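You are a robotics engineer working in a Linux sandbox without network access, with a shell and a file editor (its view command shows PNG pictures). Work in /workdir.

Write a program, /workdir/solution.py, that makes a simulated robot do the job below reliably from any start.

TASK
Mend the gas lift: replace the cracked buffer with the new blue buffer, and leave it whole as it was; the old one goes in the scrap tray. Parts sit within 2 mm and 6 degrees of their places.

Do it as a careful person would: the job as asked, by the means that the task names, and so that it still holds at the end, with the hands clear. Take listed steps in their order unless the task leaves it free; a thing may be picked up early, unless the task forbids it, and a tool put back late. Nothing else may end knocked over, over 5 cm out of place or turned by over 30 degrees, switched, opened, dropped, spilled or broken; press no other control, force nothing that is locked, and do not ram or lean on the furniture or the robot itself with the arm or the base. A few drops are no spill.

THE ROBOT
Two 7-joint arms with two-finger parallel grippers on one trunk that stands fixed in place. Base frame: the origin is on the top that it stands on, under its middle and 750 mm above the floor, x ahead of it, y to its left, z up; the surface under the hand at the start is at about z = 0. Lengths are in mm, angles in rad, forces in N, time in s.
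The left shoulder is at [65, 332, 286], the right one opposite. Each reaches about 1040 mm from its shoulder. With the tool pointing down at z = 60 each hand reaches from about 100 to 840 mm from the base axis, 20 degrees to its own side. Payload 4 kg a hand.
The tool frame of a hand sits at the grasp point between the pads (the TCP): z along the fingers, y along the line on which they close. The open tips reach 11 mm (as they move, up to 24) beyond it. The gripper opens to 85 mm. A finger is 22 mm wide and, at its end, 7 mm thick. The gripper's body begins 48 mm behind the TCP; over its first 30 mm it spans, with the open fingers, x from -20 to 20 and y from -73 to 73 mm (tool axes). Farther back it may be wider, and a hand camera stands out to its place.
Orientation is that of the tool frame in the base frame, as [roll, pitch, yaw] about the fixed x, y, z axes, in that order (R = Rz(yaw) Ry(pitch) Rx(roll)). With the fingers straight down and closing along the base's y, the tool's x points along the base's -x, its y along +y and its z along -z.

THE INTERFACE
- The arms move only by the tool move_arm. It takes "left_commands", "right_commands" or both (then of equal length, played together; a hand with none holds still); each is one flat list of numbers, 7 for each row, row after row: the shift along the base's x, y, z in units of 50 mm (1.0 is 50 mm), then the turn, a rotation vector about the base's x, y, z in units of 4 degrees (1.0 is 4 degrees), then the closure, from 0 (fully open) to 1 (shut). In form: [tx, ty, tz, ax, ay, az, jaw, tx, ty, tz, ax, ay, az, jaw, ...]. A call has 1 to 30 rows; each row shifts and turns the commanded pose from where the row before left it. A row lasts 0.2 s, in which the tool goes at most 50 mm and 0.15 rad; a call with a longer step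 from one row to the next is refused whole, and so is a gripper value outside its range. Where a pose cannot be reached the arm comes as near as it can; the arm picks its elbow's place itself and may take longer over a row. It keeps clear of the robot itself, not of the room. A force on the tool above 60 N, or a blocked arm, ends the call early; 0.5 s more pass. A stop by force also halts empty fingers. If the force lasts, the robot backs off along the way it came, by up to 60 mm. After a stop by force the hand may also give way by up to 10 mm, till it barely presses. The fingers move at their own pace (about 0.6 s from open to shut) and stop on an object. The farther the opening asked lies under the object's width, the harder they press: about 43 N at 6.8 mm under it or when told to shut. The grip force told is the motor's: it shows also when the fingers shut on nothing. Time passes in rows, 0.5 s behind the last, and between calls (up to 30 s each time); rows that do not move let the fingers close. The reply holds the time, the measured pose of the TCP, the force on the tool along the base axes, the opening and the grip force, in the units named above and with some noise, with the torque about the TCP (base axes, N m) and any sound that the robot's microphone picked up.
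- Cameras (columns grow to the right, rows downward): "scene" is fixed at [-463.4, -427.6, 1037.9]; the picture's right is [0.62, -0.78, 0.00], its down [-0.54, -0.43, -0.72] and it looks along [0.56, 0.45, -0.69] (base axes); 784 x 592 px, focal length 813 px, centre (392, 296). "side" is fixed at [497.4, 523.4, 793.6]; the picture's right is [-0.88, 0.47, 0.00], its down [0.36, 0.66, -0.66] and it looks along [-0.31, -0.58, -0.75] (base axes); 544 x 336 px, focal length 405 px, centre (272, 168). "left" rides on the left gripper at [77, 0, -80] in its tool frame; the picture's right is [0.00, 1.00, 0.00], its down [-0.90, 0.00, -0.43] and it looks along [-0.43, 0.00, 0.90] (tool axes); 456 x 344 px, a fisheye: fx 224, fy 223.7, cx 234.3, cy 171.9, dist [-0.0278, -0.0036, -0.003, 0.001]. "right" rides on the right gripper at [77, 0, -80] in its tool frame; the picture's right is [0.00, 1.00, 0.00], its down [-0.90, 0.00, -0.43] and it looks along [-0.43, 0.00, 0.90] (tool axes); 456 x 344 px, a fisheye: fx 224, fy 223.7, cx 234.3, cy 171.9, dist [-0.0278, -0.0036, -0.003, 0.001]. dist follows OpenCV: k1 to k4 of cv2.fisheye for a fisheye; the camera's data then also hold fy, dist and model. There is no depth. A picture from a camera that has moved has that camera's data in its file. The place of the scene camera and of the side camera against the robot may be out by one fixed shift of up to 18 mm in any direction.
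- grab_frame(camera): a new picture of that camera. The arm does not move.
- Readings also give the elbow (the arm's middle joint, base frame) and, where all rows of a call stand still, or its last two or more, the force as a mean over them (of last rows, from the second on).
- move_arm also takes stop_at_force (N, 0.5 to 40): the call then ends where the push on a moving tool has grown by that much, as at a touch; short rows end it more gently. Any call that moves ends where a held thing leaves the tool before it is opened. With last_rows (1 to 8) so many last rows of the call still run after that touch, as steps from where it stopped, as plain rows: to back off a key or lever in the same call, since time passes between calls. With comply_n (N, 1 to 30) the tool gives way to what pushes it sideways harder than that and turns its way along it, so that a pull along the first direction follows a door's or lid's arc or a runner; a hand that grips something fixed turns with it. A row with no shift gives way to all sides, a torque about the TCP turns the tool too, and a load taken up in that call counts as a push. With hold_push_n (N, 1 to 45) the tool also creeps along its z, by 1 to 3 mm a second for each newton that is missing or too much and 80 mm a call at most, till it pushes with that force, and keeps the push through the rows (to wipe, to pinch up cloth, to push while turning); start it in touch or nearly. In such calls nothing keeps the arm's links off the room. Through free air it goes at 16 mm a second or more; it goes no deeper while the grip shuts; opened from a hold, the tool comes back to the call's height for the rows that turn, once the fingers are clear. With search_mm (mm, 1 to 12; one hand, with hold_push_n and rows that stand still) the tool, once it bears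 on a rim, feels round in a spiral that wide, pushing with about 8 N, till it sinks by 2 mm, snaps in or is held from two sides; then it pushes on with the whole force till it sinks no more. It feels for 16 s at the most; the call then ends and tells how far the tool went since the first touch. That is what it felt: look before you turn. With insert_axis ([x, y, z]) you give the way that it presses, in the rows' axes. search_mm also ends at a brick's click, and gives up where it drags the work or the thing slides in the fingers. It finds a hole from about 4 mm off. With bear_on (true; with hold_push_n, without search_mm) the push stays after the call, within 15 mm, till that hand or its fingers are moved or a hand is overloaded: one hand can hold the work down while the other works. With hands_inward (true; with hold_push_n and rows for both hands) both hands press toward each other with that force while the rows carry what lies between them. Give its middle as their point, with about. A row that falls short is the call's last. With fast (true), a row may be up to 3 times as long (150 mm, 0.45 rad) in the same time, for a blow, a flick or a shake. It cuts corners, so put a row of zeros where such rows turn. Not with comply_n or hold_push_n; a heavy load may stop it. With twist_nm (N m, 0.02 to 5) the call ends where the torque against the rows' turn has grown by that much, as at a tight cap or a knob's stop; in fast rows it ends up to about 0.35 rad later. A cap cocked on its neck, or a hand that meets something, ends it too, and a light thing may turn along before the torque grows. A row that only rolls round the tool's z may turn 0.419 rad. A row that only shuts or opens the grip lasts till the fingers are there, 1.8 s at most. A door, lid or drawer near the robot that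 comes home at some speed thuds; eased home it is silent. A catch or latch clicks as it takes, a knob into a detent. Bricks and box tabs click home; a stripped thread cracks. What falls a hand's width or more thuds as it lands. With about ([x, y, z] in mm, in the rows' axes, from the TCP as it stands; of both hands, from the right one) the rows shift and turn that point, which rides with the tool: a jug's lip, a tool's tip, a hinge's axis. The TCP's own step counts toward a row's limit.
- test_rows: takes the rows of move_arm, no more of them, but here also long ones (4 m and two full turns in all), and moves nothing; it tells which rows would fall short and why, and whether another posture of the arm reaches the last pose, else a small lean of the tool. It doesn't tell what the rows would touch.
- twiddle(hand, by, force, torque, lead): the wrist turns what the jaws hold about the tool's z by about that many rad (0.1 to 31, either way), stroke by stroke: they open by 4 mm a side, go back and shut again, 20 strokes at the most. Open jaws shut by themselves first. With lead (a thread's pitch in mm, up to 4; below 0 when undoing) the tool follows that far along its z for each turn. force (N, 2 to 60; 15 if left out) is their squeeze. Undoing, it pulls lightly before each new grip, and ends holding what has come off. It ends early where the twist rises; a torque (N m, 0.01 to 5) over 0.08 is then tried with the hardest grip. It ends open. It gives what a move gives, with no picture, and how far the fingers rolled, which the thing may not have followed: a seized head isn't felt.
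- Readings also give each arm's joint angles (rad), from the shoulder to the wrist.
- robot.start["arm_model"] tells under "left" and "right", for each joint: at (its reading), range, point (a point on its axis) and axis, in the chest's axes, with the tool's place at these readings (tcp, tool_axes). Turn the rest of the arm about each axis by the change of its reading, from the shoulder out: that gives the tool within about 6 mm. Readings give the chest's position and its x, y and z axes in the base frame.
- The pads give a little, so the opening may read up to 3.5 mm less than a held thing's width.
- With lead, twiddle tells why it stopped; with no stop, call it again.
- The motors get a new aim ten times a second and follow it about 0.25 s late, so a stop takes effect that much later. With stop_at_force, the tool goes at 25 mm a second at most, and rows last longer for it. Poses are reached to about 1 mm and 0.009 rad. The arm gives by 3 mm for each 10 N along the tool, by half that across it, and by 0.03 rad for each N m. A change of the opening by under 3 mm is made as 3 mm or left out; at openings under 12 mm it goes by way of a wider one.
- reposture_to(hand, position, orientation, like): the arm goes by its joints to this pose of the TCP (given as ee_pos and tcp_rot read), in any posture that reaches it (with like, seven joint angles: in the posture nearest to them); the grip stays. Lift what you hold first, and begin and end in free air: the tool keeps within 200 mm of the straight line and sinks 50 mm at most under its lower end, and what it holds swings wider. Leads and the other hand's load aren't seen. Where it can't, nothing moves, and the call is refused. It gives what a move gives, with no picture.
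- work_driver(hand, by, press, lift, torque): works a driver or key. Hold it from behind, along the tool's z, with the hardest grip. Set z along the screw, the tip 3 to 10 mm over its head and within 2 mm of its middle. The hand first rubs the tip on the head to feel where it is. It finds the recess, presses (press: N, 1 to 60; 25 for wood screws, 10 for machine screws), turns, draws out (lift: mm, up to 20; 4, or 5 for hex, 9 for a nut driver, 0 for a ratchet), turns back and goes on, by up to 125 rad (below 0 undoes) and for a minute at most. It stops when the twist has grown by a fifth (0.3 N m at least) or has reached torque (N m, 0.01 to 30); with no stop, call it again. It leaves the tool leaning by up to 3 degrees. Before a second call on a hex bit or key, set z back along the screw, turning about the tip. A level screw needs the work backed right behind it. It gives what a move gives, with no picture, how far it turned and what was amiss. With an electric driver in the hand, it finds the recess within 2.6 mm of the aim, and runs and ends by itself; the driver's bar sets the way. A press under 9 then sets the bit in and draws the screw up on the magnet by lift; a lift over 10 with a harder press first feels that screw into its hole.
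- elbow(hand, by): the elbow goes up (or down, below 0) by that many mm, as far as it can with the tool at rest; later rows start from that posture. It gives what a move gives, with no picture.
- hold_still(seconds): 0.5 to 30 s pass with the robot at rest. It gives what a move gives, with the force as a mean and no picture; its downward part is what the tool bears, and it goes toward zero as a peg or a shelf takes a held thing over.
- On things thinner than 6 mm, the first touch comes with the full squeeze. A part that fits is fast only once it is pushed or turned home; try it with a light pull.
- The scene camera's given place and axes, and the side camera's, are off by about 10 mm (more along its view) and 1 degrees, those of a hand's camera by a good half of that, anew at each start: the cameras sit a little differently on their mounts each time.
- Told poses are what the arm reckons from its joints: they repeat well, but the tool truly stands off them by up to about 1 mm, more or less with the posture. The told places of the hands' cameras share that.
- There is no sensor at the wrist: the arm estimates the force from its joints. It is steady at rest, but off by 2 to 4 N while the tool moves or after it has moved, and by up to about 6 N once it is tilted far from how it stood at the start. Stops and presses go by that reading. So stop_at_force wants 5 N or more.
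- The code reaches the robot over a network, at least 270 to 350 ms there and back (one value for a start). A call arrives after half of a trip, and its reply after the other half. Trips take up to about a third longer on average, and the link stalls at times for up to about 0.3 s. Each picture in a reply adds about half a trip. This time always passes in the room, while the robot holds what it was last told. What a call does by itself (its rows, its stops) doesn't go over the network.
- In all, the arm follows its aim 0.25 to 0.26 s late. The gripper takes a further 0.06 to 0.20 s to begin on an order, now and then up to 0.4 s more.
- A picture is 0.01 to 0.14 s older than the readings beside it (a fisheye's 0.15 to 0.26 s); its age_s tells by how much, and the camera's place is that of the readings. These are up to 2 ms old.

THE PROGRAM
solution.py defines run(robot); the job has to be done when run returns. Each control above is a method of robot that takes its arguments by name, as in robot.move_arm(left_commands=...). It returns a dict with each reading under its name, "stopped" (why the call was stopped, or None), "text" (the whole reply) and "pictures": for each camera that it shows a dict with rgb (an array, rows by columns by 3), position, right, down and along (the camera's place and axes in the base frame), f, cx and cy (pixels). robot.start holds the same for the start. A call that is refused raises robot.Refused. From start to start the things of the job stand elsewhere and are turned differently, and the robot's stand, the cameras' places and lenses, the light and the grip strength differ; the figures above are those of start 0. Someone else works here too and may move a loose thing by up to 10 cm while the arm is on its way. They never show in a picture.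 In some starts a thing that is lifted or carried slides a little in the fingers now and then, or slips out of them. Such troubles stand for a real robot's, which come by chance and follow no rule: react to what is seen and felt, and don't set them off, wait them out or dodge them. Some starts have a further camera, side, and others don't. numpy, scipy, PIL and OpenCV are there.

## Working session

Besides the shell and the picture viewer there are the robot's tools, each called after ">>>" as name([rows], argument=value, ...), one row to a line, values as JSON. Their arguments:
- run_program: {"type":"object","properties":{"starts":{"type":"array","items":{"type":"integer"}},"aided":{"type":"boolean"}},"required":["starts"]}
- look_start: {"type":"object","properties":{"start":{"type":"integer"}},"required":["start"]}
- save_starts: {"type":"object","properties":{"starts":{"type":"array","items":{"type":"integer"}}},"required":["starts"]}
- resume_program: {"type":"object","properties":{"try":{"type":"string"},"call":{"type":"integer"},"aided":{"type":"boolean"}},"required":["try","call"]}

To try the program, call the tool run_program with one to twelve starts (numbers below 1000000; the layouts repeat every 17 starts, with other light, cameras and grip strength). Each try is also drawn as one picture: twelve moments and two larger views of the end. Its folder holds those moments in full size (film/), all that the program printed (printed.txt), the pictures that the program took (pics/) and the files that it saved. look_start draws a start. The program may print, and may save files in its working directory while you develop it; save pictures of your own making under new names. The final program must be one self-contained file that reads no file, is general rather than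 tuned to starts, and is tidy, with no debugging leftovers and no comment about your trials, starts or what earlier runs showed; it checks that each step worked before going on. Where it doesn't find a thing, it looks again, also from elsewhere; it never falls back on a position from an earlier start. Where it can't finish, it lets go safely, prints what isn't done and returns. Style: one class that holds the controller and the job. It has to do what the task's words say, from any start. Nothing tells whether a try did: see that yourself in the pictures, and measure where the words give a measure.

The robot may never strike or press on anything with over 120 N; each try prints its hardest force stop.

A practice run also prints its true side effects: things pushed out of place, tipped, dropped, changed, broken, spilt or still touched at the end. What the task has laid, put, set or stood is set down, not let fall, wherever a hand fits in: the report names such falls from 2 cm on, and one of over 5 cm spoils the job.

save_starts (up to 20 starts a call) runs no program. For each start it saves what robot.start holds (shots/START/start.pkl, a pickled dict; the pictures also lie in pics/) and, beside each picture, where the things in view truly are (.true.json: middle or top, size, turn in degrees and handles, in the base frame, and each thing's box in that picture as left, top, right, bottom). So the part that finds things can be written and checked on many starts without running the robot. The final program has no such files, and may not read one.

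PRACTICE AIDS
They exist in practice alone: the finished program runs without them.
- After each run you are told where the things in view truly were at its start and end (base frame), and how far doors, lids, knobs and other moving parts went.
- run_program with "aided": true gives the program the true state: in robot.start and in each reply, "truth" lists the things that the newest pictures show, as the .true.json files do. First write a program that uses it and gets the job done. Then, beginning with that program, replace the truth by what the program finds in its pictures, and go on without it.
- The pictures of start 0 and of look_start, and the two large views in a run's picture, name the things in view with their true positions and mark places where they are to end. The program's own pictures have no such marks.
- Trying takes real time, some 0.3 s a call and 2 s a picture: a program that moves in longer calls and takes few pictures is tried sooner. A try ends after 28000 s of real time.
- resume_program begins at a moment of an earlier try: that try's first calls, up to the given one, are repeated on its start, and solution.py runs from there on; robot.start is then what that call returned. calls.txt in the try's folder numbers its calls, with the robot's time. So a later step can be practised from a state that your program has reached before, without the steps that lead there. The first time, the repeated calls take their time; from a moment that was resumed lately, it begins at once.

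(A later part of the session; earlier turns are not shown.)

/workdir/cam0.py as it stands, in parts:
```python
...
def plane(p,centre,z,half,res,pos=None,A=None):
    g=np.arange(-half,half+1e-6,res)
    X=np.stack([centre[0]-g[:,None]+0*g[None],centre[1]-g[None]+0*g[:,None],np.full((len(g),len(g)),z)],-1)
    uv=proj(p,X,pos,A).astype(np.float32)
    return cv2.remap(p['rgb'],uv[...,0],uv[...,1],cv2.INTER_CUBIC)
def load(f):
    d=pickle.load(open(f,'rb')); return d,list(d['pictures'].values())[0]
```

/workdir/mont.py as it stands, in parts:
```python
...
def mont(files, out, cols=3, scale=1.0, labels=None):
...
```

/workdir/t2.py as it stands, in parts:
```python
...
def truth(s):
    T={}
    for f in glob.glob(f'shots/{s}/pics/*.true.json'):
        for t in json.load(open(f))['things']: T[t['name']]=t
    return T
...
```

```bash
cd /workdir && ls && cat cam0.py lib0.py t2.py t3.py mont.py
```

```text
cam0.py
e1.py
e10.py
e11.py
e12.py
e2.py
e3.py
e4.py
e5.py
e6.py
e7.py
e8.py
e9.py
lib0.py
mont.py
pics
runs
shots
solution.py
start0
t1.py
t2.py
t3.py
v
import numpy as np, cv2, pickle
from scipy.spatial.transform import Rotation as Rot
np.set_printoptions(precision=2, suppress=True, linewidth=200)
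def axes(p): return np.array([p['right'],p['down'],p['along']],float).T
def proj(p,X,pos=None,A=None):
    A=axes(p) if A is None else A; pos=np.array(p['position']) if pos is None else pos
    c=(np.asarray(X,float)-pos)@A
    if p.get('model')=='fisheye':
        r=np.hypot(c[...,0],c[...,1])+1e-12; t=np.arctan2(r,c[...,2]); k=p['dist']
        td=t*(1+k[0]*t**2+k[1]*t**4+k[2]*t**6+k[3]*t**8)
        return np.stack([p['cx']+p['f']*td*c[...,0]/r,p['cy']+p['fy']*td*c[...,1]/r],-1)
    return np.stack([p['cx']+p['f']*c[...,0]/c[...,2],p['cy']+p['f']*c[...,1]/c[...,2]],-1)
def plane(p,centre,z,half,res,pos=None,A=None):
    g=np.arange(-half,half+1e-6,res)
    X=np.stack([centre[0]-g[:,None]+0*g[None],centre[1]-g[None]+0*g[:,None],np.full((len(g),len(g)),z)],-1)
    uv=proj(p,X,pos,A).astype(np.float32)
    return cv2.remap(p['rgb'],uv[...,0],uv[...,1],cv2.INTER_CUBIC)
def load(f):
    d=pickle.load(open(f,'rb')); return d,list(d['pictures'].values())[0]
import numpy as np, cv2, json, pickle, os, time
from scipy.spatial.transform import Rotation as Rot
np.set_printoptions(precision=2, suppress=True, linewidth=200)
def down(yaw):
    return Rot.from_euler('z', yaw).as_matrix() @ np.diag([-1.,1,-1])
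class Dev:
    def __init__(s, robot):
        s.r=robot; s.last=robot.start; s.jaw={'left':0.,'right':0.}; s.truth={}; s.n=0; s.cmd={}
        s.note(robot.start)
        for h in s.jaw:
            if s.last[h+'_width']<80: s.jaw[h]=1. if s.last[h+'_finger_force']>5 else 1-s.last[h+'_width']/85
    def note(s,r):
        if 'right_ee_pos' in r: s.last=r
        t=r.get('truth')
        if t:
            if isinstance(t,dict): t=t.get('things',t)
            s.seen=t
            for x in t: s.truth[x['name']]=x
        return r
    def pose(s,h):
        return np.array(s.last[h+'_ee_pos'],float), Rot.from_euler('xyz',s.last[h+'_tcp_rot']).as_matrix()
    def show(s,h,tag=''):
        r=s.last
        print(tag,h,'t',r['time_s'],r[h+'_ee_pos'],r[h+'_tcp_rot'],'F',r[h+'_force'],'w',r[h+'_width'],r[h+'_finger_force'],[l[:110] for l in r['text'].split('\n') if not l.startswith(('left','right','chest','time_s'))])
    def rows(s,h,rows,**k):
        r=s.note(s.r.move_arm(**{h+'_commands':[float(v) for x in rows for v in x]},**k)); return r
    def go(s,h,p,R=None,step=40,jaw=None,tail=0,**k):
        p0,R0=s.cmd.get(h) or s.pose(h)
        if jaw is not None: s.jaw[h]=jaw
        d=np.array(p,float)-p0
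        w=np.zeros(3) if R is None else Rot.from_matrix(R@R0.T).as_rotvec()
        n=int(max(1,np.ceil(np.linalg.norm(d)/step),np.ceil(np.linalg.norm(w)/0.14)))
        rows=[[*(d/n/50),*(np.degrees(w)/n/4),s.jaw[h]]]*n+[[0]*6+[s.jaw[h]]]*tail
        while rows:
            r=s.rows(h,rows[:30],**k); rows=rows[30:]
            if r['stopped']: break
        s.cmd[h]=None if r['stopped'] else (np.array(p,float),R0 if R is None else R)
        s.show(h,'go %s'%np.array(p)); return r
    def tr(s,*names):
        print('   T',[(t['name'],t.get('centre'),t.get('tilt')) for t in s.seen if any(n in t['name'] for n in names)])
    def still(s,h,t):
        s.note(s.r.hold_still(seconds=t)); s.show(h,'still')
    def grip(s,h,j):
        s.jaw[h]=j; r=s.rows(h,[[0]*6+[j]]); s.show(h,'grip'); return r
    def snap(s,cam,tag):
        r=s.note(s.r.grab_frame(camera=cam)); p=r['pictures'][cam]
        pickle.dump({**s.last,**r},open(f'{tag}.pkl','wb'))
        cv2.imwrite(f'{tag}.png',p['rgb'][...,::-1]); return p
from cam0 import *
import json,glob
def truth(s):
    T={}
    for f in glob.glob(f'shots/{s}/pics/*.true.json'):
        for t in json.load(open(f))['things']: T[t['name']]=t
    return T
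if __name__=='__main__':
  out={}
  for s in range(17):
    d=pickle.load(open(f'shots/{s}/start.pkl','rb')); T=truth(s)
    for c in ('left','right','scene'):
        p=d['pictures'][c]; hsv=cv2.cvtColor(cv2.GaussianBlur(p['rgb'],(0,0),1).astype(np.float32)/255,cv2.COLOR_RGB2HSV)
        def at(X):
            u=proj(p,np.array(X,float)); 
            if 20<u[0]<hsv.shape[1]-20 and 5<u[1]<hsv.shape[0]-5: return hsv[int(u[1]),int(u[0])]
        st=T['gas lift stand']['centre']; b=T['blue buffer']['centre']; tr=T['scrap']['top']
        for n,X in (('plate',[st[0]-40,st[1]-10,10]),('plate',[st[0],st[1]+45,10]),('tray',tr),('table',[(st[0]+tr[0])/2+80,(st[1]+tr[1])/2+60,0])):
            v=at(X)
            if v is not None: out.setdefault(n,[]).append(v)
        if 'peg board' in T:
            B=T['peg board']['centre']
            for o in ((30,30),(-30,30),(30,-30)):
                v=at([B[0]+o[0],B[1]+o[1],9])
                if v is not None: out.setdefault('board',[]).append(v)
        if 'gas lift leaflet' in T:
            v=at(T['gas lift leaflet']['centre'])
            if v is not None: out.setdefault('leaf',[]).append(v)
  for n,v in out.items():
    v=np.array(v); v[:,0]=(v[:,0]+60)%360-60; print(n,len(v)); print(np.percentile(v,[2,10,25,50,75,90,98],axis=0).T)
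from cam0 import *
from t2 import truth
from mont import mont
def hsv(rgb):
    h,s,v=np.moveaxis(cv2.cvtColor(cv2.GaussianBlur(rgb,(0,0),0.7).astype(np.float32)/255,cv2.COLOR_RGB2HSV),-1,0)
    return (h+60)%360-60,s,v
def masks(rgb):
    h,s,v=hsv(rgb)
    return dict(plate=(h>35)&(h<58)&(s>.47)&(v>.3),board=(h>28)&(h<58)&(s>.17)&(s<.47)&(v>.45),tray=(h>-15)&(h<13)&(s>.42)&(v>.18))
RES=4
gx=np.arange(-100,850,RES); gy=np.arange(-800,800,RES)
def rough(views,name,size,z):
    X=np.stack([*np.meshgrid(gx,gy,indexing='ij'),np.full((len(gx),len(gy)),z)],-1)
    acc=0;cnt=0
    for p in views:
        uv=proj(p,X).astype(np.float32); m=masks(p['rgb'])[name].astype(np.float32)
        ok=(p['rgb'].max(-1)>45).astype(np.float32)*(((X-p['position'])@p['along']>50).any())
        front=((X-p['position'])@p['along']>50)
        acc=acc+cv2.remap(m,uv[...,0],uv[...,1],cv2.INTER_LINEAR)*front; cnt=cnt+cv2.remap(ok,uv[...,0],uv[...,1],cv2.INTER_LINEAR)*front
    M=(acc/np.maximum(cnt,1)).astype(np.float32)
    best=(-9,)
    g=np.arange(-45,46)*RES; a,b=np.meshgrid(g,g,indexing='ij')
    for yaw in np.radians(np.arange(0,90,6)):
        u=np.abs(a*np.cos(yaw)+b*np.sin(yaw)); v=np.abs(-a*np.sin(yaw)+b*np.cos(yaw)); d=np.maximum(u,v)-size/2
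        K=(d<-4)/(d<-4).sum()-((d>6)&(d<26))/((d>6)&(d<26)).sum()
        S=cv2.filter2D(M,-1,K.astype(np.float32),borderType=cv2.BORDER_CONSTANT); i=np.unravel_index(S.argmax(),S.shape)
        best=max(best,(S[i],gx[i[0]],gy[i[1]],np.degrees(yaw)))
    return np.array(best),M
def D(h,p,z): 
    return np.hypot(np.hypot(p[0]-60,p[1]-h*330),z+309.5-286)
for s in range(17):
    d=pickle.load(open(f'shots/{s}/start.pkl','rb')); T=truth(s); V=[d['pictures'][c] for c in ('left','right','scene')]
    P,_=rough(V,'plate',140,10); B,_=rough(V,'board',195,9); Y,_=rough(V,'tray',110,20)
    st=np.array(T['gas lift stand']['centre'][:2]); tr=np.array(T['scrap']['top'][:2])
    print(s,'sc',P[0].round(2),B[0].round(2),Y[0].round(2),'err',P[1:3]-st,Y[1:3]-tr,'board',B[1:],B[1:3]-T['peg board']['centre'][:2] if 'peg board' in T else '', '  D',[[int(x) for x in (D(h,st,200),D(h,st,340),D(h,B[1:3],43),D(h,tr,35))] for h in (1,-1)])
import sys, cv2, numpy as np
def mont(files, out, cols=3, scale=1.0, labels=None):
    ims=[cv2.imread(f) if isinstance(f,str) else f for f in files]
    ims=[cv2.resize(i,None,fx=scale,fy=scale,interpolation=cv2.INTER_CUBIC if scale>1 else cv2.INTER_AREA) for i in ims]
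    h=max(i.shape[0] for i in ims); w=max(i.shape[1] for i in ims)
    rows=(len(ims)+cols-1)//cols
    M=np.zeros((rows*h,cols*w,3),np.uint8)
    for k,i in enumerate(ims):
        r,c=divmod(k,cols)
        M[r*h:r*h+i.shape[0],c*w:c*w+i.shape[1]]=i
        l=labels[k] if labels else (files[k][-28:] if isinstance(files[k],str) else str(k))
        cv2.putText(M,l,(c*w+3,r*h+14),0,0.45,(0,255,255),1)
    cv2.imwrite(out,M)
if __name__=='__main__':
    mont(sys.argv[4:],sys.argv[1],int(sys.argv[2]),float(sys.argv[3]))
```

View /workdir/start0/pics/000_scene.png

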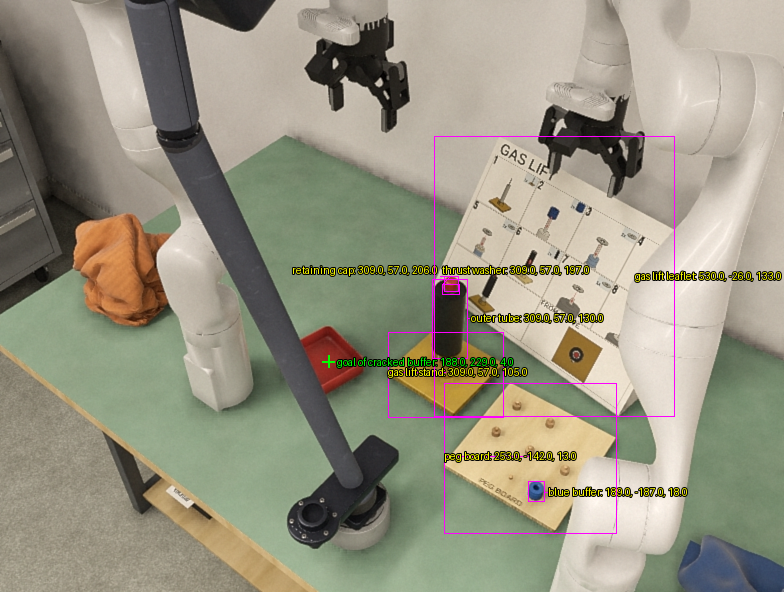

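```bash
cd /workdir && ls runs/ runs/003_start0 runs/005_start0 runs/006_start0 runs/010_start4 runs/013_start18 && cat e12.py e6.py && python3 mont.py v/m.png 3 1 runs/003_start0/a0.png runs/003_start0/a1.png runs/003_start0/b0.png runs/003_start0/b1.png start0/pics/000_right.png start0/pics/000_left.png
```

```text
runs/:
002_start0
003_start0
004_start0
005_start0
006_start0
007_start0
008_start0
008_start1
008_start10
008_start17
008_start18
008_start4
008_start6
008_start9
009_start4
010_start4
011_start4
012_start4
013_start18
014_start0
015_start2

runs/003_start0:
a0.pkl
a0.png
a1.pkl
a1.png
b0.pkl
b0.png
b1.pkl
b1.png
calls.txt
film
film.png
j100.pkl
j100.png
j30.pkl
j30.png
j50.pkl
j50.png
j65.pkl
j65.png
j75.pkl
j75.png
pics
printed.txt
solution.py

runs/005_start0:
a0.pkl
a0.png
a1.pkl
a1.png
a2.pkl
a2.png
calls.txt
film
film.png
p227.pkl
p227.png
p229.pkl
p229.png
p231.pkl
p231.png
p233.pkl
p233.png
p235.pkl
p235.png
p238.pkl
p238.png
p241.pkl
p241.png
p245.pkl
p245.png
pics
printed.txt
solution.py

runs/006_start0:
calls.txt
cap_down.pkl
cap_down.png
cap_lift.pkl
cap_lift.png
cap_over.pkl
cap_over.png
cap_over2.pkl
cap_over2.png
cap_peg.pkl
cap_peg.png
cap_rod.pkl
cap_rod.png
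film
film.png
in0.pkl
in0.png
in1.pkl
in1.png
in2.pkl
in2.png
in3.pkl
in3.png
pics
printed.txt
solution.py
tube_grip.pkl
tube_grip.png
tube_parked.pkl
tube_parked.png
tube_scene.pkl
tube_scene.png
tube_side.pkl
tube_side.png
tube_up1.pkl
tube_up1.png
tube_up2.pkl
tube_up2.png
tw_down.pkl
tw_down.png
tw_grip.pkl
tw_grip.png
tw_lift.pkl
tw_lift.png
tw_open.pkl
tw_open.png
tw_over.pkl
tw_over.png
tw_over2.pkl
tw_over2.png
tw_peg.pkl
tw_peg.png
tw_rod.pkl
tw_rod.png

runs/010_start4:
b.pkl
b.png
calls.txt
film
film.png
pics
printed.txt
solution.py
x1.pkl
x1.png
x10.pkl
x10.png
x11.pkl
x11.png
x12.pkl
x12.png
x13.pkl
x13.png
x14.pkl
x14.png
x15.pkl
x15.png
x16.pkl
x16.png
x17.pkl
x17.png
x18.pkl
x18.png
x19.pkl
x19.png
x2.pkl
x2.png
x3.pkl
x3.png
x4.pkl
x4.png
x5.pkl
x5.png
x6.pkl
x6.png
x7.pkl
x7.png
x8.pkl
x8.png
x9.pkl
x9.png

runs/013_start18:
b.pkl
b.png
calls.txt
film
film.png
pics
printed.txt
solution.py
xdropped.pkl
xdropped.png
xfirst.pkl
xfirst.png
xreleased.pkl
xreleased.png
def run(robot):
    d=Dev(robot)
    def t(h,v,w=(0,0,0)):
        r=robot.test_rows(**{h+'_commands':[*(np.array(v)/50),*(np.degrees(w)/4),0]}); print(h,v,w,{k:v for k,v in r.items() if k not in('truth','pictures')})
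    p=d.pose('right')[0]
    t('right',[0,0,-50]); t('right',np.array([69,78,45])-p); t('right',np.array([69,78,45])-p,(0,0,-1.5));t('right',np.array([225,288,350])-p); t('right',[0,0,0],(0,0,2))
    p=d.pose('left')[0]; t('left',np.array([150,130,43])-p)
    for h in ('left','right'):
        for y in (0,-1,-2,-3,-4):
            d.show=lambda *a:None
            d.go(h,d.pose(h)[0],down(y)); print(h,y,d.last[h+'_joint angles'],d.last.get(h+" joints allow a turn about the tool's z of"))
def run(robot):
    d=Dev(robot); h='right'
    quiet=d.show; d.show=lambda *a:None
    def heard(): return [l for l in d.last['text'].split('\n') if 'heard' in l or 'left the' in l or 'slip' in l]
    c=np.array(d.truth['retaining cap']['centre'][:2])
    d.go('left',[250,450,450])
    d.go(h,[*(c-[0,80]),330],down(0),jaw=1-40/85); d.snap(h,'a')
    b=d.truth['peg board']; Rb=Rot.from_euler('z',b['yaw'],degrees=True).as_matrix()[:2,:2]
    peg=lambda u,v:np.array(b['centre'][:2])+Rb@[u,v]
    d.go(h,[*c,270]); d.go(h,[*c,225]); d.grip(h,1)
    F=[]
    for z in range(226,245,1):
        d.go(h,[*c,z]); F.append((d.last[h+'_force'][2],d.last[h+'_ee_pos'][2]))
        if heard(): break
    print('pull',F[-3:],heard())
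    def park(q):
        d.go(h,[*c,250],step=10); d.go(h,[*q,250]); d.go(h,[*q,55]); d.go(h,[*q,35],step=1.5,stop_at_force=5); quiet(h,'parked')
        d.grip(h,1-36/85); d.go(h,[*q,250]); d.go(h,[*c,250])
    park(peg(-60,-6))
    d.go(h,[*c,218.5]); d.grip(h,1); quiet(h,'washer'); park(peg(-60,59))
    d.grip(h,0.15); d.go(h,[*c,192]); d.grip(h,1)
    t0=d.last['time_s']
    d.go(h,[*c,192+125],step=15); quiet(h,'up')
    for i in range(60):
        if heard(): break
        d.still(h,0.5 if i<30 else 2)
    print('HEARD',heard(),d.last['time_s']-t0)
    d.go(h,[*c,380],step=15); d.go(h,[*(c+[0,-60]),380]); d.snap(h,'b'); d.snap('scene','s'); d.tr('washer','bear','cap','stand')
```

View /workdir/v/m.png

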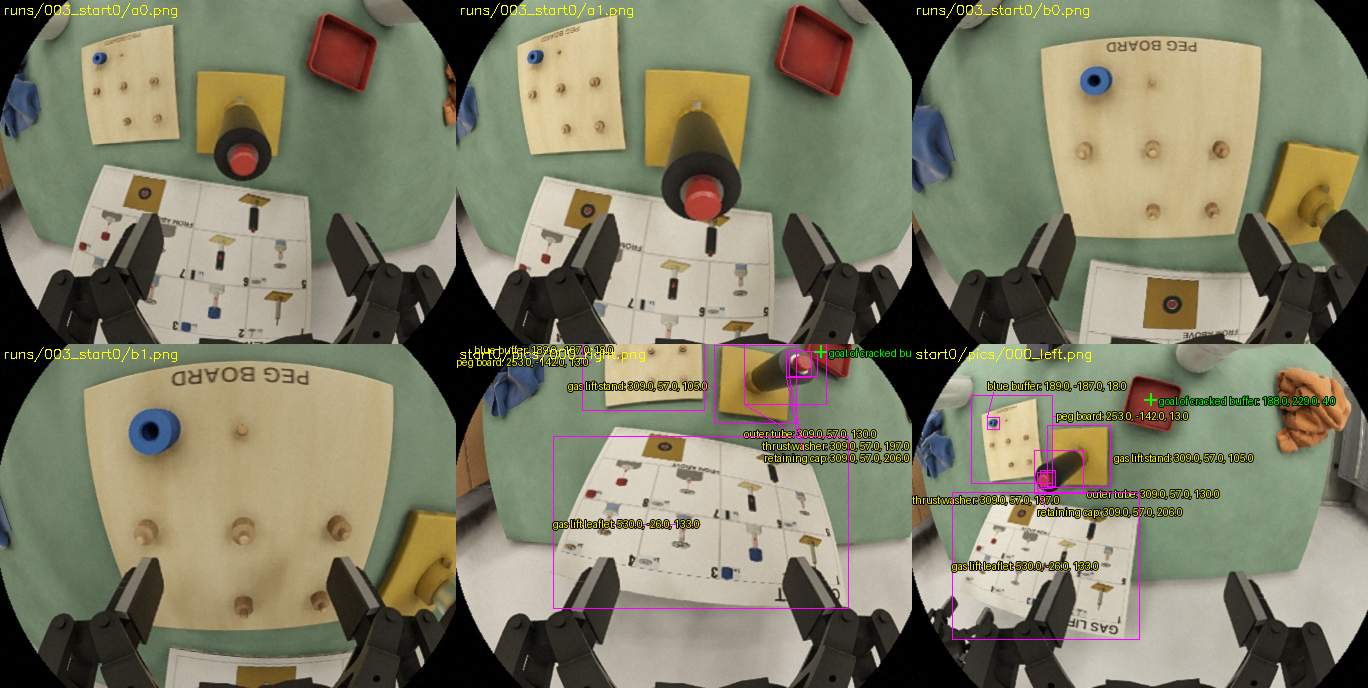

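```bash
cd /workdir && R=runs/006_start0; python3 mont.py v/m.png 4 0.9 $R/cap_lift.png $R/cap_over2.png $R/cap_peg.png $R/tw_open.png $R/tw_grip.png $R/tw_lift.png $R/tw_over2.png $R/tw_peg.png $R/tw_rod.png $R/tube_up2.png $R/in0.png $R/in1.png $R/in2.png $R/in3.png $R/tube_grip.png $R/tube_parked.png; cat $R/solution.py | sed -n '/^def run/,$p'; cat $R/printed.txt | tail -30
```

```text
def run(robot):
    d=Dev(robot); h='right'
    c=np.array([309.2,57.2]); 
    pegs=[(248.6,-202.2),(247.1,-142),(245.8,-82.5),(311.5,-140.8),(310.7,-80.6)]
    def tr(): print('   T',[(k,v.get('centre'),v.get('tilt')) for k,v in d.truth.items() if 'centre' in v and k not in('gas lift leaflet','scrap tray')])
    def park(q,tag,z0=52,w=36):
        d.go(h,[*c,270]); d.snap(h,tag+'_lift'); tr()
        d.go(h,[*q,270]); d.go(h,[*q,65]); d.snap(h,tag+'_over'); tr()
        d.go(h,[*q,z0]); d.snap(h,tag+'_over2')
        d.go(h,[*q,38],step=1,stop_at_force=5); d.snap(h,tag+'_down'); tr()
        d.grip(h,1-w/85); d.go(h,[*q,70]); d.snap(h,tag+'_peg'); tr()
        d.go(h,[*q,270]); d.go(h,[*c,270]); d.go(h,[*c,240]); d.snap(h,tag+'_rod'); tr()
    d.go(h,[*c,270])
    park(pegs[0],'cap')
    d.grip(h,1-34/85)
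    d.go(h,[*c,223]); d.go(h,[*c,215],step=1,stop_at_force=5)
    z=d.pose(h)[0][2]; d.go(h,[*c,z+0.9]); d.snap(h,'tw_open'); d.grip(h,1); d.snap(h,'tw_grip')
    d.go(h,[*c,240],step=3)
    park(pegs[1],'tw')
    d.grip(h,0.15); d.go(h,[*c,192]); d.grip(h,1); d.snap(h,'tube_grip')
    d.go(h,[*c,212],step=4); d.snap(h,'tube_up1');tr()
    d.go(h,[*c,350],step=10); d.snap(h,'tube_up2'); d.snap('scene','tube_scene'); d.snap('side','tube_side');tr()
    d.go(h,[330,-330,350]); d.go(h,[330,-330,135]); d.go(h,[330,-330,120],step=1,stop_at_force=5); d.grip(h,0);  d.go(h,[330,-330,200]); d.snap(h,'tube_parked')
    d.go(h,[330,-330,280]); d.go(h,[*c,280]);d.grip(h,1-36/85); d.go(h,[*c,240]); d.snap(h,'in0'); tr()
    print(d.truth)
    d.go(h,[c[0]+40,c[1],240]); d.snap(h,'in1')
    d.go(h,[c[0]+70,c[1],230]); d.snap(h,'in2')
    d.go(h,[c[0]+70,c[1],180]); d.snap(h,'in3')
    d.go(h,[c[0]+70,c[1],260]); d.go(h,[*c,260]); 
grip right t 141.7 [247.7, -141.9, 45.9] [-3.14, 0.0, 3.138] F [2.6, -1.2, -0.5] w 36.4 0.1 stop None []
go [ 247.1 -142.    70. ] right t 142.7 [247.3, -141.6, 70.0] [-3.14, 0.001, 3.138] F [2.5, -0.3, -2.5] w 36.4 0.1 stop None []
   T [('gas lift stand', [309.0, 57.0, 105.0], 0), ('blue buffer', [189.0, -187.0, 18.0], 0), ('outer tube', [309.0, 57.0, 130.0], 0), ('thrust washer', [247.0, -142.0, 20.0], 13), ('retaining cap', [263.0, -155.0, 16.0], 0), ('peg board', [253.0, -142.0, 13.0], 0), ('stool cover', [171.0, -532.0, 22.0], None)]
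go [ 247.1 -142.   270. ] right t 145.2 [246.8, -141.7, 270.0] [-3.141, 0.0, 3.14] F [1.9, 1.0, -0.8] w 36.4 0.1 stop None []
go [309.2  57.2 270. ] right t 147.4 [308.9, 57.4, 269.9] [-3.138, 0.0, 3.14] F [1.1, -1.7, -1.2] w 36.4 0.0 stop None []
go [309.2  57.2 240. ] right t 148.6 [308.7, 57.0, 239.9] [-3.138, 0.0, 3.14] F [0.6, -2.0, -1.9] w 36.4 0.1 stop None []
   T [('gas lift stand', [309.0, 57.0, 105.0], 0), ('blue buffer', [189.0, -187.0, 18.0], 0), ('outer tube', [309.0, 57.0, 130.0], 0), ('thrust washer', [247.0, -142.0, 20.0], 13), ('retaining cap', [263.0, -155.0, 16.0], 0), ('peg board', [253.0, -142.0, 13.0], 0), ('stool cover', [171.0, -532.0, 22.0], None)]
grip right t 150.5 [308.8, 57.1, 240.3] [-3.14, 0.0, 3.14] F [0.7, -2.0, -1.9] w 72.5 0.0 stop None []
go [309.2  57.2 192. ] right t 151.9 [308.1, 57.2, 191.7] [-3.14, 0.0, 3.14] F [2.2, -0.3, 1.0] w 72.5 0.0 stop None []
grip right t 153.9 [308.3, 57.3, 191.9] [-3.14, 0.0, 3.14] F [2.7, -1.4, 1.5] w 49.9 43.4 stop None []
go [309.2  57.2 212. ] right t 156.2 [308.8, 56.8, 212.1] [-3.141, 0.0, 3.138] F [2.7, 0.9, -4.7] w 49.9 42.0 stop None []
   T [('gas lift stand', [309.0, 57.0, 105.0], 0), ('blue buffer', [189.0, -187.0, 18.0], 0), ('outer tube', [309.0, 57.0, 150.0], 0), ('thrust washer', [247.0, -142.0, 20.0], 13), ('retaining cap', [263.0, -155.0, 16.0], 0), ('peg board', [253.0, -142.0, 13.0], 0), ('stool cover', [171.0, -532.0, 22.0], None)]
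go [309.2  57.2 350. ] right t 160.4 [308.4, 57.5, 351.1] [-3.141, 0.0, 3.14] F [2.7, 1.2, -4.5] w 49.9 42.9 stop None []
   T [('gas lift stand', [309.0, 57.0, 105.0], 0), ('blue buffer', [189.0, -187.0, 18.0], 0), ('outer tube', [309.0, 57.0, 289.0], 0), ('thrust washer', [247.0, -142.0, 20.0], 13), ('retaining cap', [263.0, -155.0, 16.0], 0), ('peg board', [253.0, -142.0, 13.0], 0), ('stool cover', [171.0, -532.0, 22.0], None), ('ball bearing', [309.0, 58.0, 185.0], 0), ('cracked buffer', [309.0, 58.0, 171.0], 0)]
go [ 330 -330  350] right t 165.6 [329.7, -329.5, 350.7] [3.14, 0.0, 3.14] F [1.9, 0.4, -1.5] w 49.9 42.8 stop None []
go [ 330 -330  135] right t 168.5 [329.5, -329.6, 136.3] [-3.141, 0.0, 3.14] F [1.4, -0.7, -3.4] w 49.9 43.0 stop None []
go [ 330 -330  120] right t 171.8 [329.7, -330.0, 127.5] [-3.141, 0.0, 3.14] F [2.8, 1.2, -2.4] w 49.9 42.6 stop stopped in row 12 (right hand): the force on the tool changed by as much as was asked; the commanded pose now lies on the row's line, as far along as the tool got ["stopped in row 12 (right hand): the force on the tool changed by as much as was asked; the commanded pose now lies on the row's line, as far along as the tool got"]
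grip right t 173.2 [329.8, -329.9, 127.5] [-3.141, 0.0, 3.14] F [2.9, 1.3, 0.7] w 85.2 0.0 stop None ['heard: thud']
go [ 330 -330  200] right t 174.4 [329.1, -330.0, 199.6] [3.14, 0.001, 3.14] F [1.6, 0.2, 0.4] w 85.2 0.1 stop None []
go [ 330 -330  280] right t 176.2 [329.9, -329.3, 279.7] [3.138, 0.004, 3.138] F [2.7, -1.3, -2.1] w 85.2 0.2 stop None []
go [309.2  57.2 280. ] right t 179.7 [309.3, 56.7, 280.4] [-3.141, 0.0, 3.14] F [1.9, 0.0, -0.9] w 85.2 0.1 stop None []
grip right t 182.1 [308.9, 57.2, 280.1] [-3.141, 0.0, 3.14] F [2.8, -1.1, -1.1] w 36.4 0.2 stop None []
go [309.2  57.2 240. ] right t 183.2 [308.9, 56.9, 238.8] [-3.138, 0.0, 3.14] F [1.7, -0.2, 1.0] w 36.4 0.1 stop None []
   T [('gas lift stand', [309.0, 57.0, 105.0], 0), ('blue buffer', [189.0, -187.0, 18.0], 0), ('outer tube', [330.0, -330.0, 66.0], 0), ('thrust washer', [247.0, -142.0, 20.0], 13), ('retaining cap', [263.0, -155.0, 16.0], 0), ('peg board', [253.0, -142.0, 13.0], 0), ('stool cover', [171.0, -532.0, 22.0], None), ('ball bearing', [309.0, 58.0, 185.0], 0), ('cracked buffer', [309.0, 58.0, 171.0], 0)]
{'gas lift stand': {'name': 'gas lift stand', 'centre': [309.0, 57.0, 105.0], 'size': [140.0, 140.0, 209.0], 'yaw': -92.0, 'tilt': 0, 'foot_top_z': [0.0, 209.0]}, 'blue buffer': {'name': 'blue buffer', 'centre': [189.0, -187.0, 18.0], 'size': [22.0, 22.0, 18.0], 'yaw': 158.0, 'tilt': 0, 'foot_top_z': [9.0, 27.0]}, 'outer tube': {'name': 'outer tube', 'centre': [330.0, -330.0, 66.0], 'size': [50.0, 50.0, 131.0], 'yaw': -93.0, 'tilt': 0, 'foot_top_z': [0.0, 131.0]}, 'thrust washer': {'name': 'thrust washer', 'centre': [247.0, -142.0, 20.0], 'size': [26.0, 26.0, 2.0], 'yaw': -94.0, 'tilt': 13, 'foot_top_z': [15.0, 25.0]}, 'retaining cap': {'name': 'retaining cap', 'centre': [263.0, -155.0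, 16.0], 'size': [20.0, 20.0, 14.0], 'yaw': -109.0, 'tilt': 0, 'foot_top_z': [9.0, 23.0]}, 'scrap': {'name': 'scrap', 'top': [188.0, 229.0, 4.0], 'size': [104.0, 104.0], 'yaw': -104.0}, 'gas lift leaflet': {'name': 'gas lift leaflet', 'centre': [530.0, -26.0, 133.0], 'size': [420.0, 193.0, 265.0], 'yaw': -100.0, 'tilt': 0, 'foot_top_z': [0.0, 265.0]}, 'scrap tray': {'name': 'scrap tray', 'centre': [188.0, 229.0, 15.0], 'size': [110.0, 110.0, 30.0], 'yaw': -104.0, 'tilt': 0, 'foot_top_z': [0.0, 30.0]}, 'peg board': {'name': 'peg board', 'centre': [253.0, -142.0, 13.0], 'size': [190.0, 200.0, 25.0], 'yaw': -89.0, 'tilt': 0, 'foot_top_z': [0.0, 25.0]}, 'stool cover': {'name': 'stool cover', 'centre': [171.0, -532.0, 22.0], 'corners': [[168.0, -641.0, 43.0], [307.0, -577.0, 7.0], [263.0, -398.0, 1.0], [80.0, -460.0, 5.0]], 'top_z': 68.0, 'own_corners': [[64.0, -498.0, 1.0], [159.0, -609.0, 7.0], [186.0, -558.0, 60.0], [263.0, -398.0, 1.0]], 'lies_open': 0.25}, 'ball bearing': {'name': 'ball bearing', 'centre': [309.0, 58.0, 185.0], 'size': [22.0, 22.0, 6.0], 'yaw': -92.0, 'tilt': 0, 'foot_top_z': [182.0, 188.0]}, 'cracked buffer': {'name': 'cracked buffer', 'centre': [309.0, 58.0, 171.0], 'size': [22.0, 22.0, 18.0], 'yaw': -92.0, 'tilt': 0, 'foot_top_z': [162.0, 180.0]}}
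go [349.2  57.2 240. ] right t 184.7 [349.2, 57.6, 239.8] [-3.141, -0.002, 3.14] F [1.7, -3.6, -0.2] w 36.4 0.1 stop None []
go [379.2  57.2 230. ] right t 186.2 [379.0, 57.7, 229.9] [-3.141, -0.002, 3.14] F [0.4, 0.7, -1.0] w 36.4 0.1 stop None []
go [379.2  57.2 180. ] right t 188.0 [378.6, 57.7, 179.6] [-3.14, 0.0, 3.138] F [2.0, -1.0, 0.0] w 36.4 0.0 stop None []
go [379.2  57.2 260. ] right t 189.9 [378.7, 57.0, 260.0] [-3.141, 0.0, 3.14] F [1.2, -1.2, -2.4] w 36.4 0.0 stop None []
go [309.2  57.2 260. ] right t 191.1 [308.6, 56.9, 260.2] [-3.142, 0.003, 3.138] F [3.2, -1.1, 0.5] w 36.4 0.0 stop None []
```

View /workdir/v/m.png

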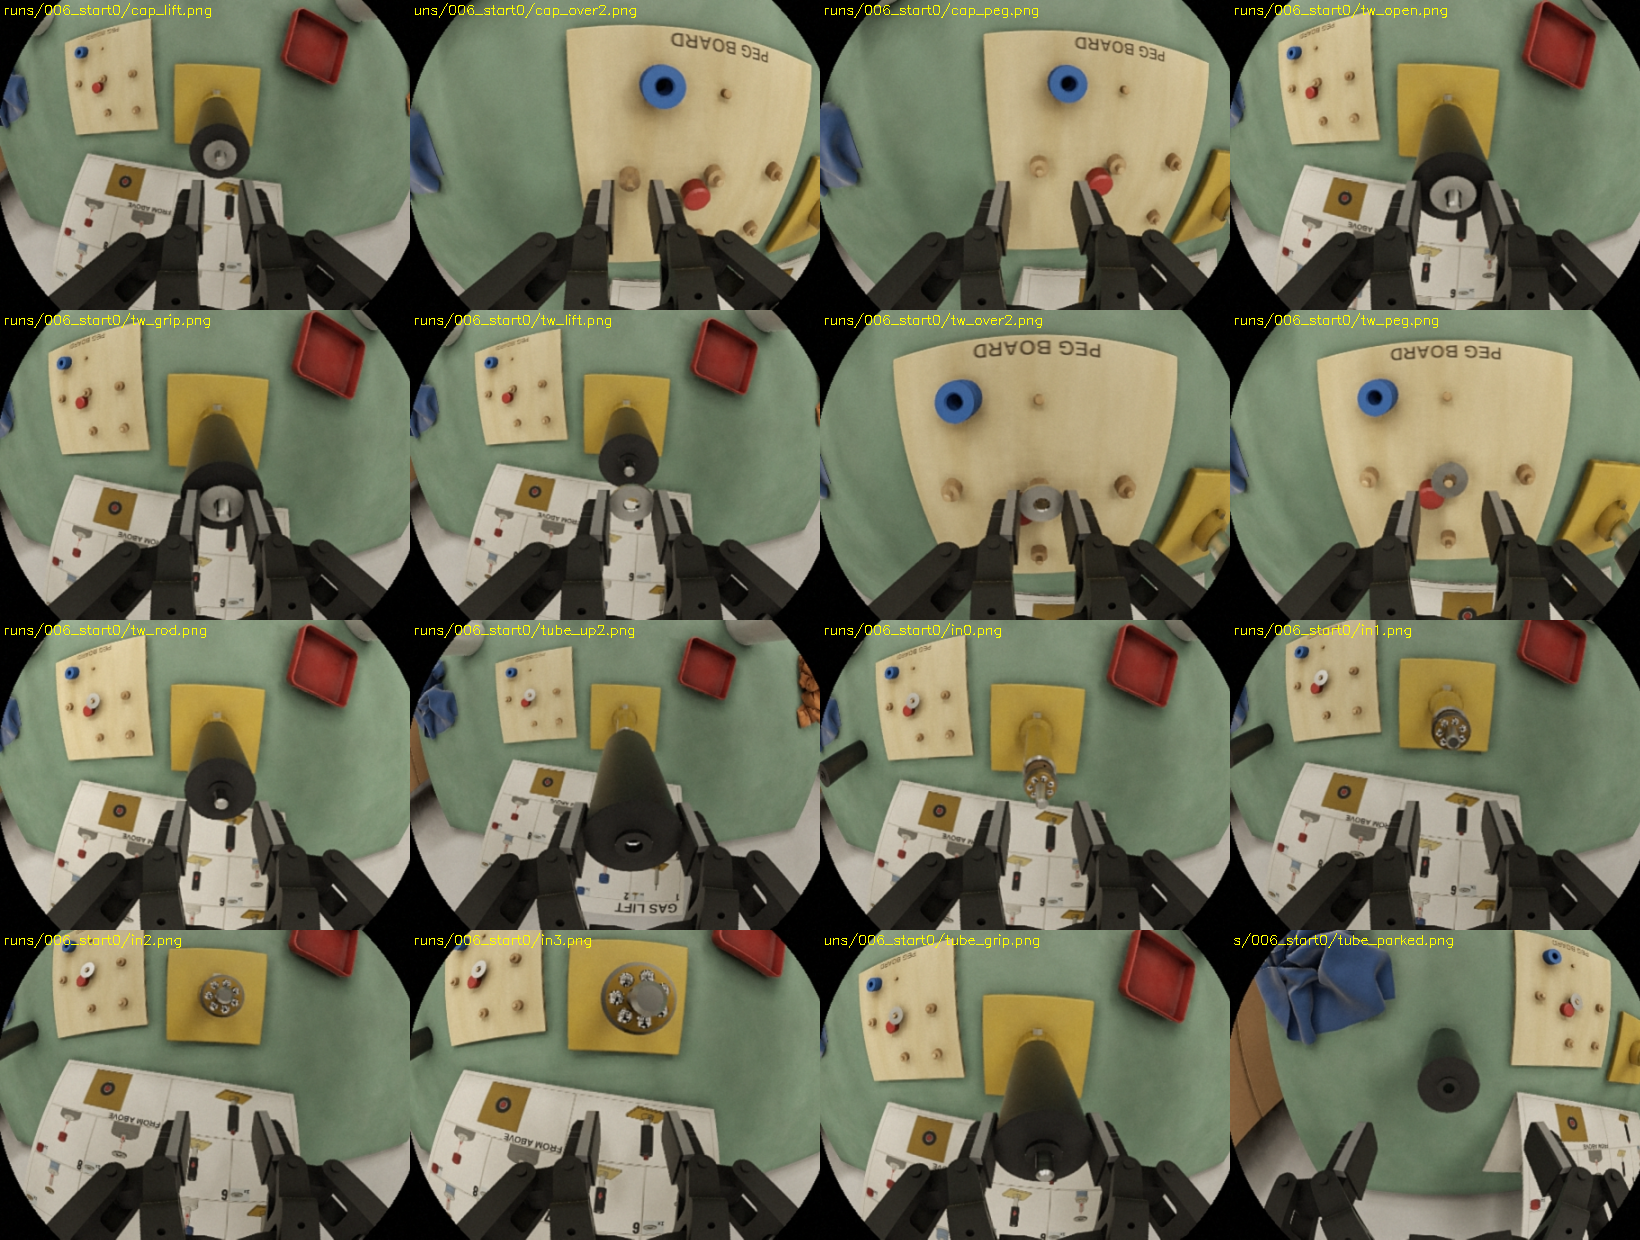

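```bash
cd /workdir && cat > t4.py <<'E'
from cam0 import *
from t2 import truth
from mont import mont
ims=[]
for s in [0,1,2,4,5,7,9,12,13,15,16,3]:
    d=pickle.load(open(f'shots/{s}/start.pkl','rb')); T=truth(s)
    im=plane(d['pictures']['scene'],(300,-50),0,550,2.8)[...,::-1].copy()
    def px(x,y): return (int((-50+550-y)/2.8),int((300+550-x)/2.8))
    for y in (330,-330): cv2.circle(im,px(60,y),int(255/2.8),(255,0,255),1)
    for n,t in T.items():
        c=t.get('centre') or t.get('top')
        if 'size' in t and 'yaw' in t:
            a=np.radians(t['yaw']); R=np.array([[np.cos(a),-np.sin(a)],[np.sin(a),np.cos(a)]])
            P=[px(*(np.array(c[:2])+R@[i*t['size'][0]/2,j*t['size'][1]/2])) for i,j in((1,1),(1,-1),(-1,-1),(-1,1))]
            cv2.polylines(im,[np.array(P)],True,(255,255,0),1)
    ims.append(im)
mont(ims,'v/m.png',4,1,[str(s) for s in [0,1,2,4,5,7,9,12,13,15,16,3]])
for s in range(17):
    T=truth(s); f=lambda n:(np.array(T[n]['centre'][:2]).astype(int).tolist(),int(T[n]['yaw'])) if n in T else None
    print(s,'st',f('gas lift stand'),'bd',f('peg board'),'blue',f('blue buffer')[0],'tray',f('scrap tray'),'leaf',f('gas lift leaflet'),{tuple(T[n]['size']) for n in T if n in('outer tube','retaining cap','blue buffer','gas lift stand')}=={(50.,50.,131.),(20.,20.,14.),(22.,22.,18.),(140.,140.,209.)})
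E
python3 t4.py
```

```text
0 st ([309, 57], -92) bd ([253, -142], -89) blue [189, -187] tray None leaf ([530, -26], -100) True
1 st ([327, -82], -76) bd None blue [294, -322] tray None leaf None True
2 st ([225, 288], -137) bd None blue [69, 78] tray ([378, 390], -108) leaf ([443, 19], -144) True
3 st ([244, -93], -74) bd None blue [225, -359] tray ([256, 92], -94) leaf None True
4 st ([389, -167], -33) bd ([484, -350], -45) blue [472, -416] tray None leaf ([525, 16], -43) True
5 st ([179, 119], -111) bd None blue [231, -175] tray None leaf ([563, 48], -96) True
6 st ([320, 109], -78) bd ([315, -89], -92) blue [258, -165] tray ([227, 292], -75) leaf ([575, 65], -86) True
7 st ([294, -257], -61) bd None blue [441, -388] tray ([208, -98], -66) leaf ([552, -42], -54) True
8 st ([348, 111], -110) bd None blue [284, -134] tray None leaf None True
9 st ([290, -85], -109) bd None blue [275, -348] tray ([271, 88], -90) leaf ([582, -21], -88) True
10 st ([227, -86], -67) bd None blue [249, -347] tray ([246, 90], -79) leaf ([568, -21], -102) True
11 st ([344, -87], -81) bd ([295, -290], -90) blue [290, -326] tray None leaf ([592, 26], -91) True
12 st ([297, -301], -40) bd None blue [493, -527] tray None leaf ([649, -149], -43) True
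13 st ([303, 297], -121) bd None blue [114, 84] tray None leaf ([575, 85], -126) True
14 st ([269, -96], -81) bd ([295, -290], -90) blue [319, -329] tray ([254, 78], -98) leaf ([596, -46], -87) True
15 st ([342, 82], -89) bd None blue [308, -148] tray None leaf ([537, 138], -93) True
16 st ([289, -266], -45) bd ([457, -365], -41) blue [487, -374] tray None leaf ([604, -70], -56) True
```

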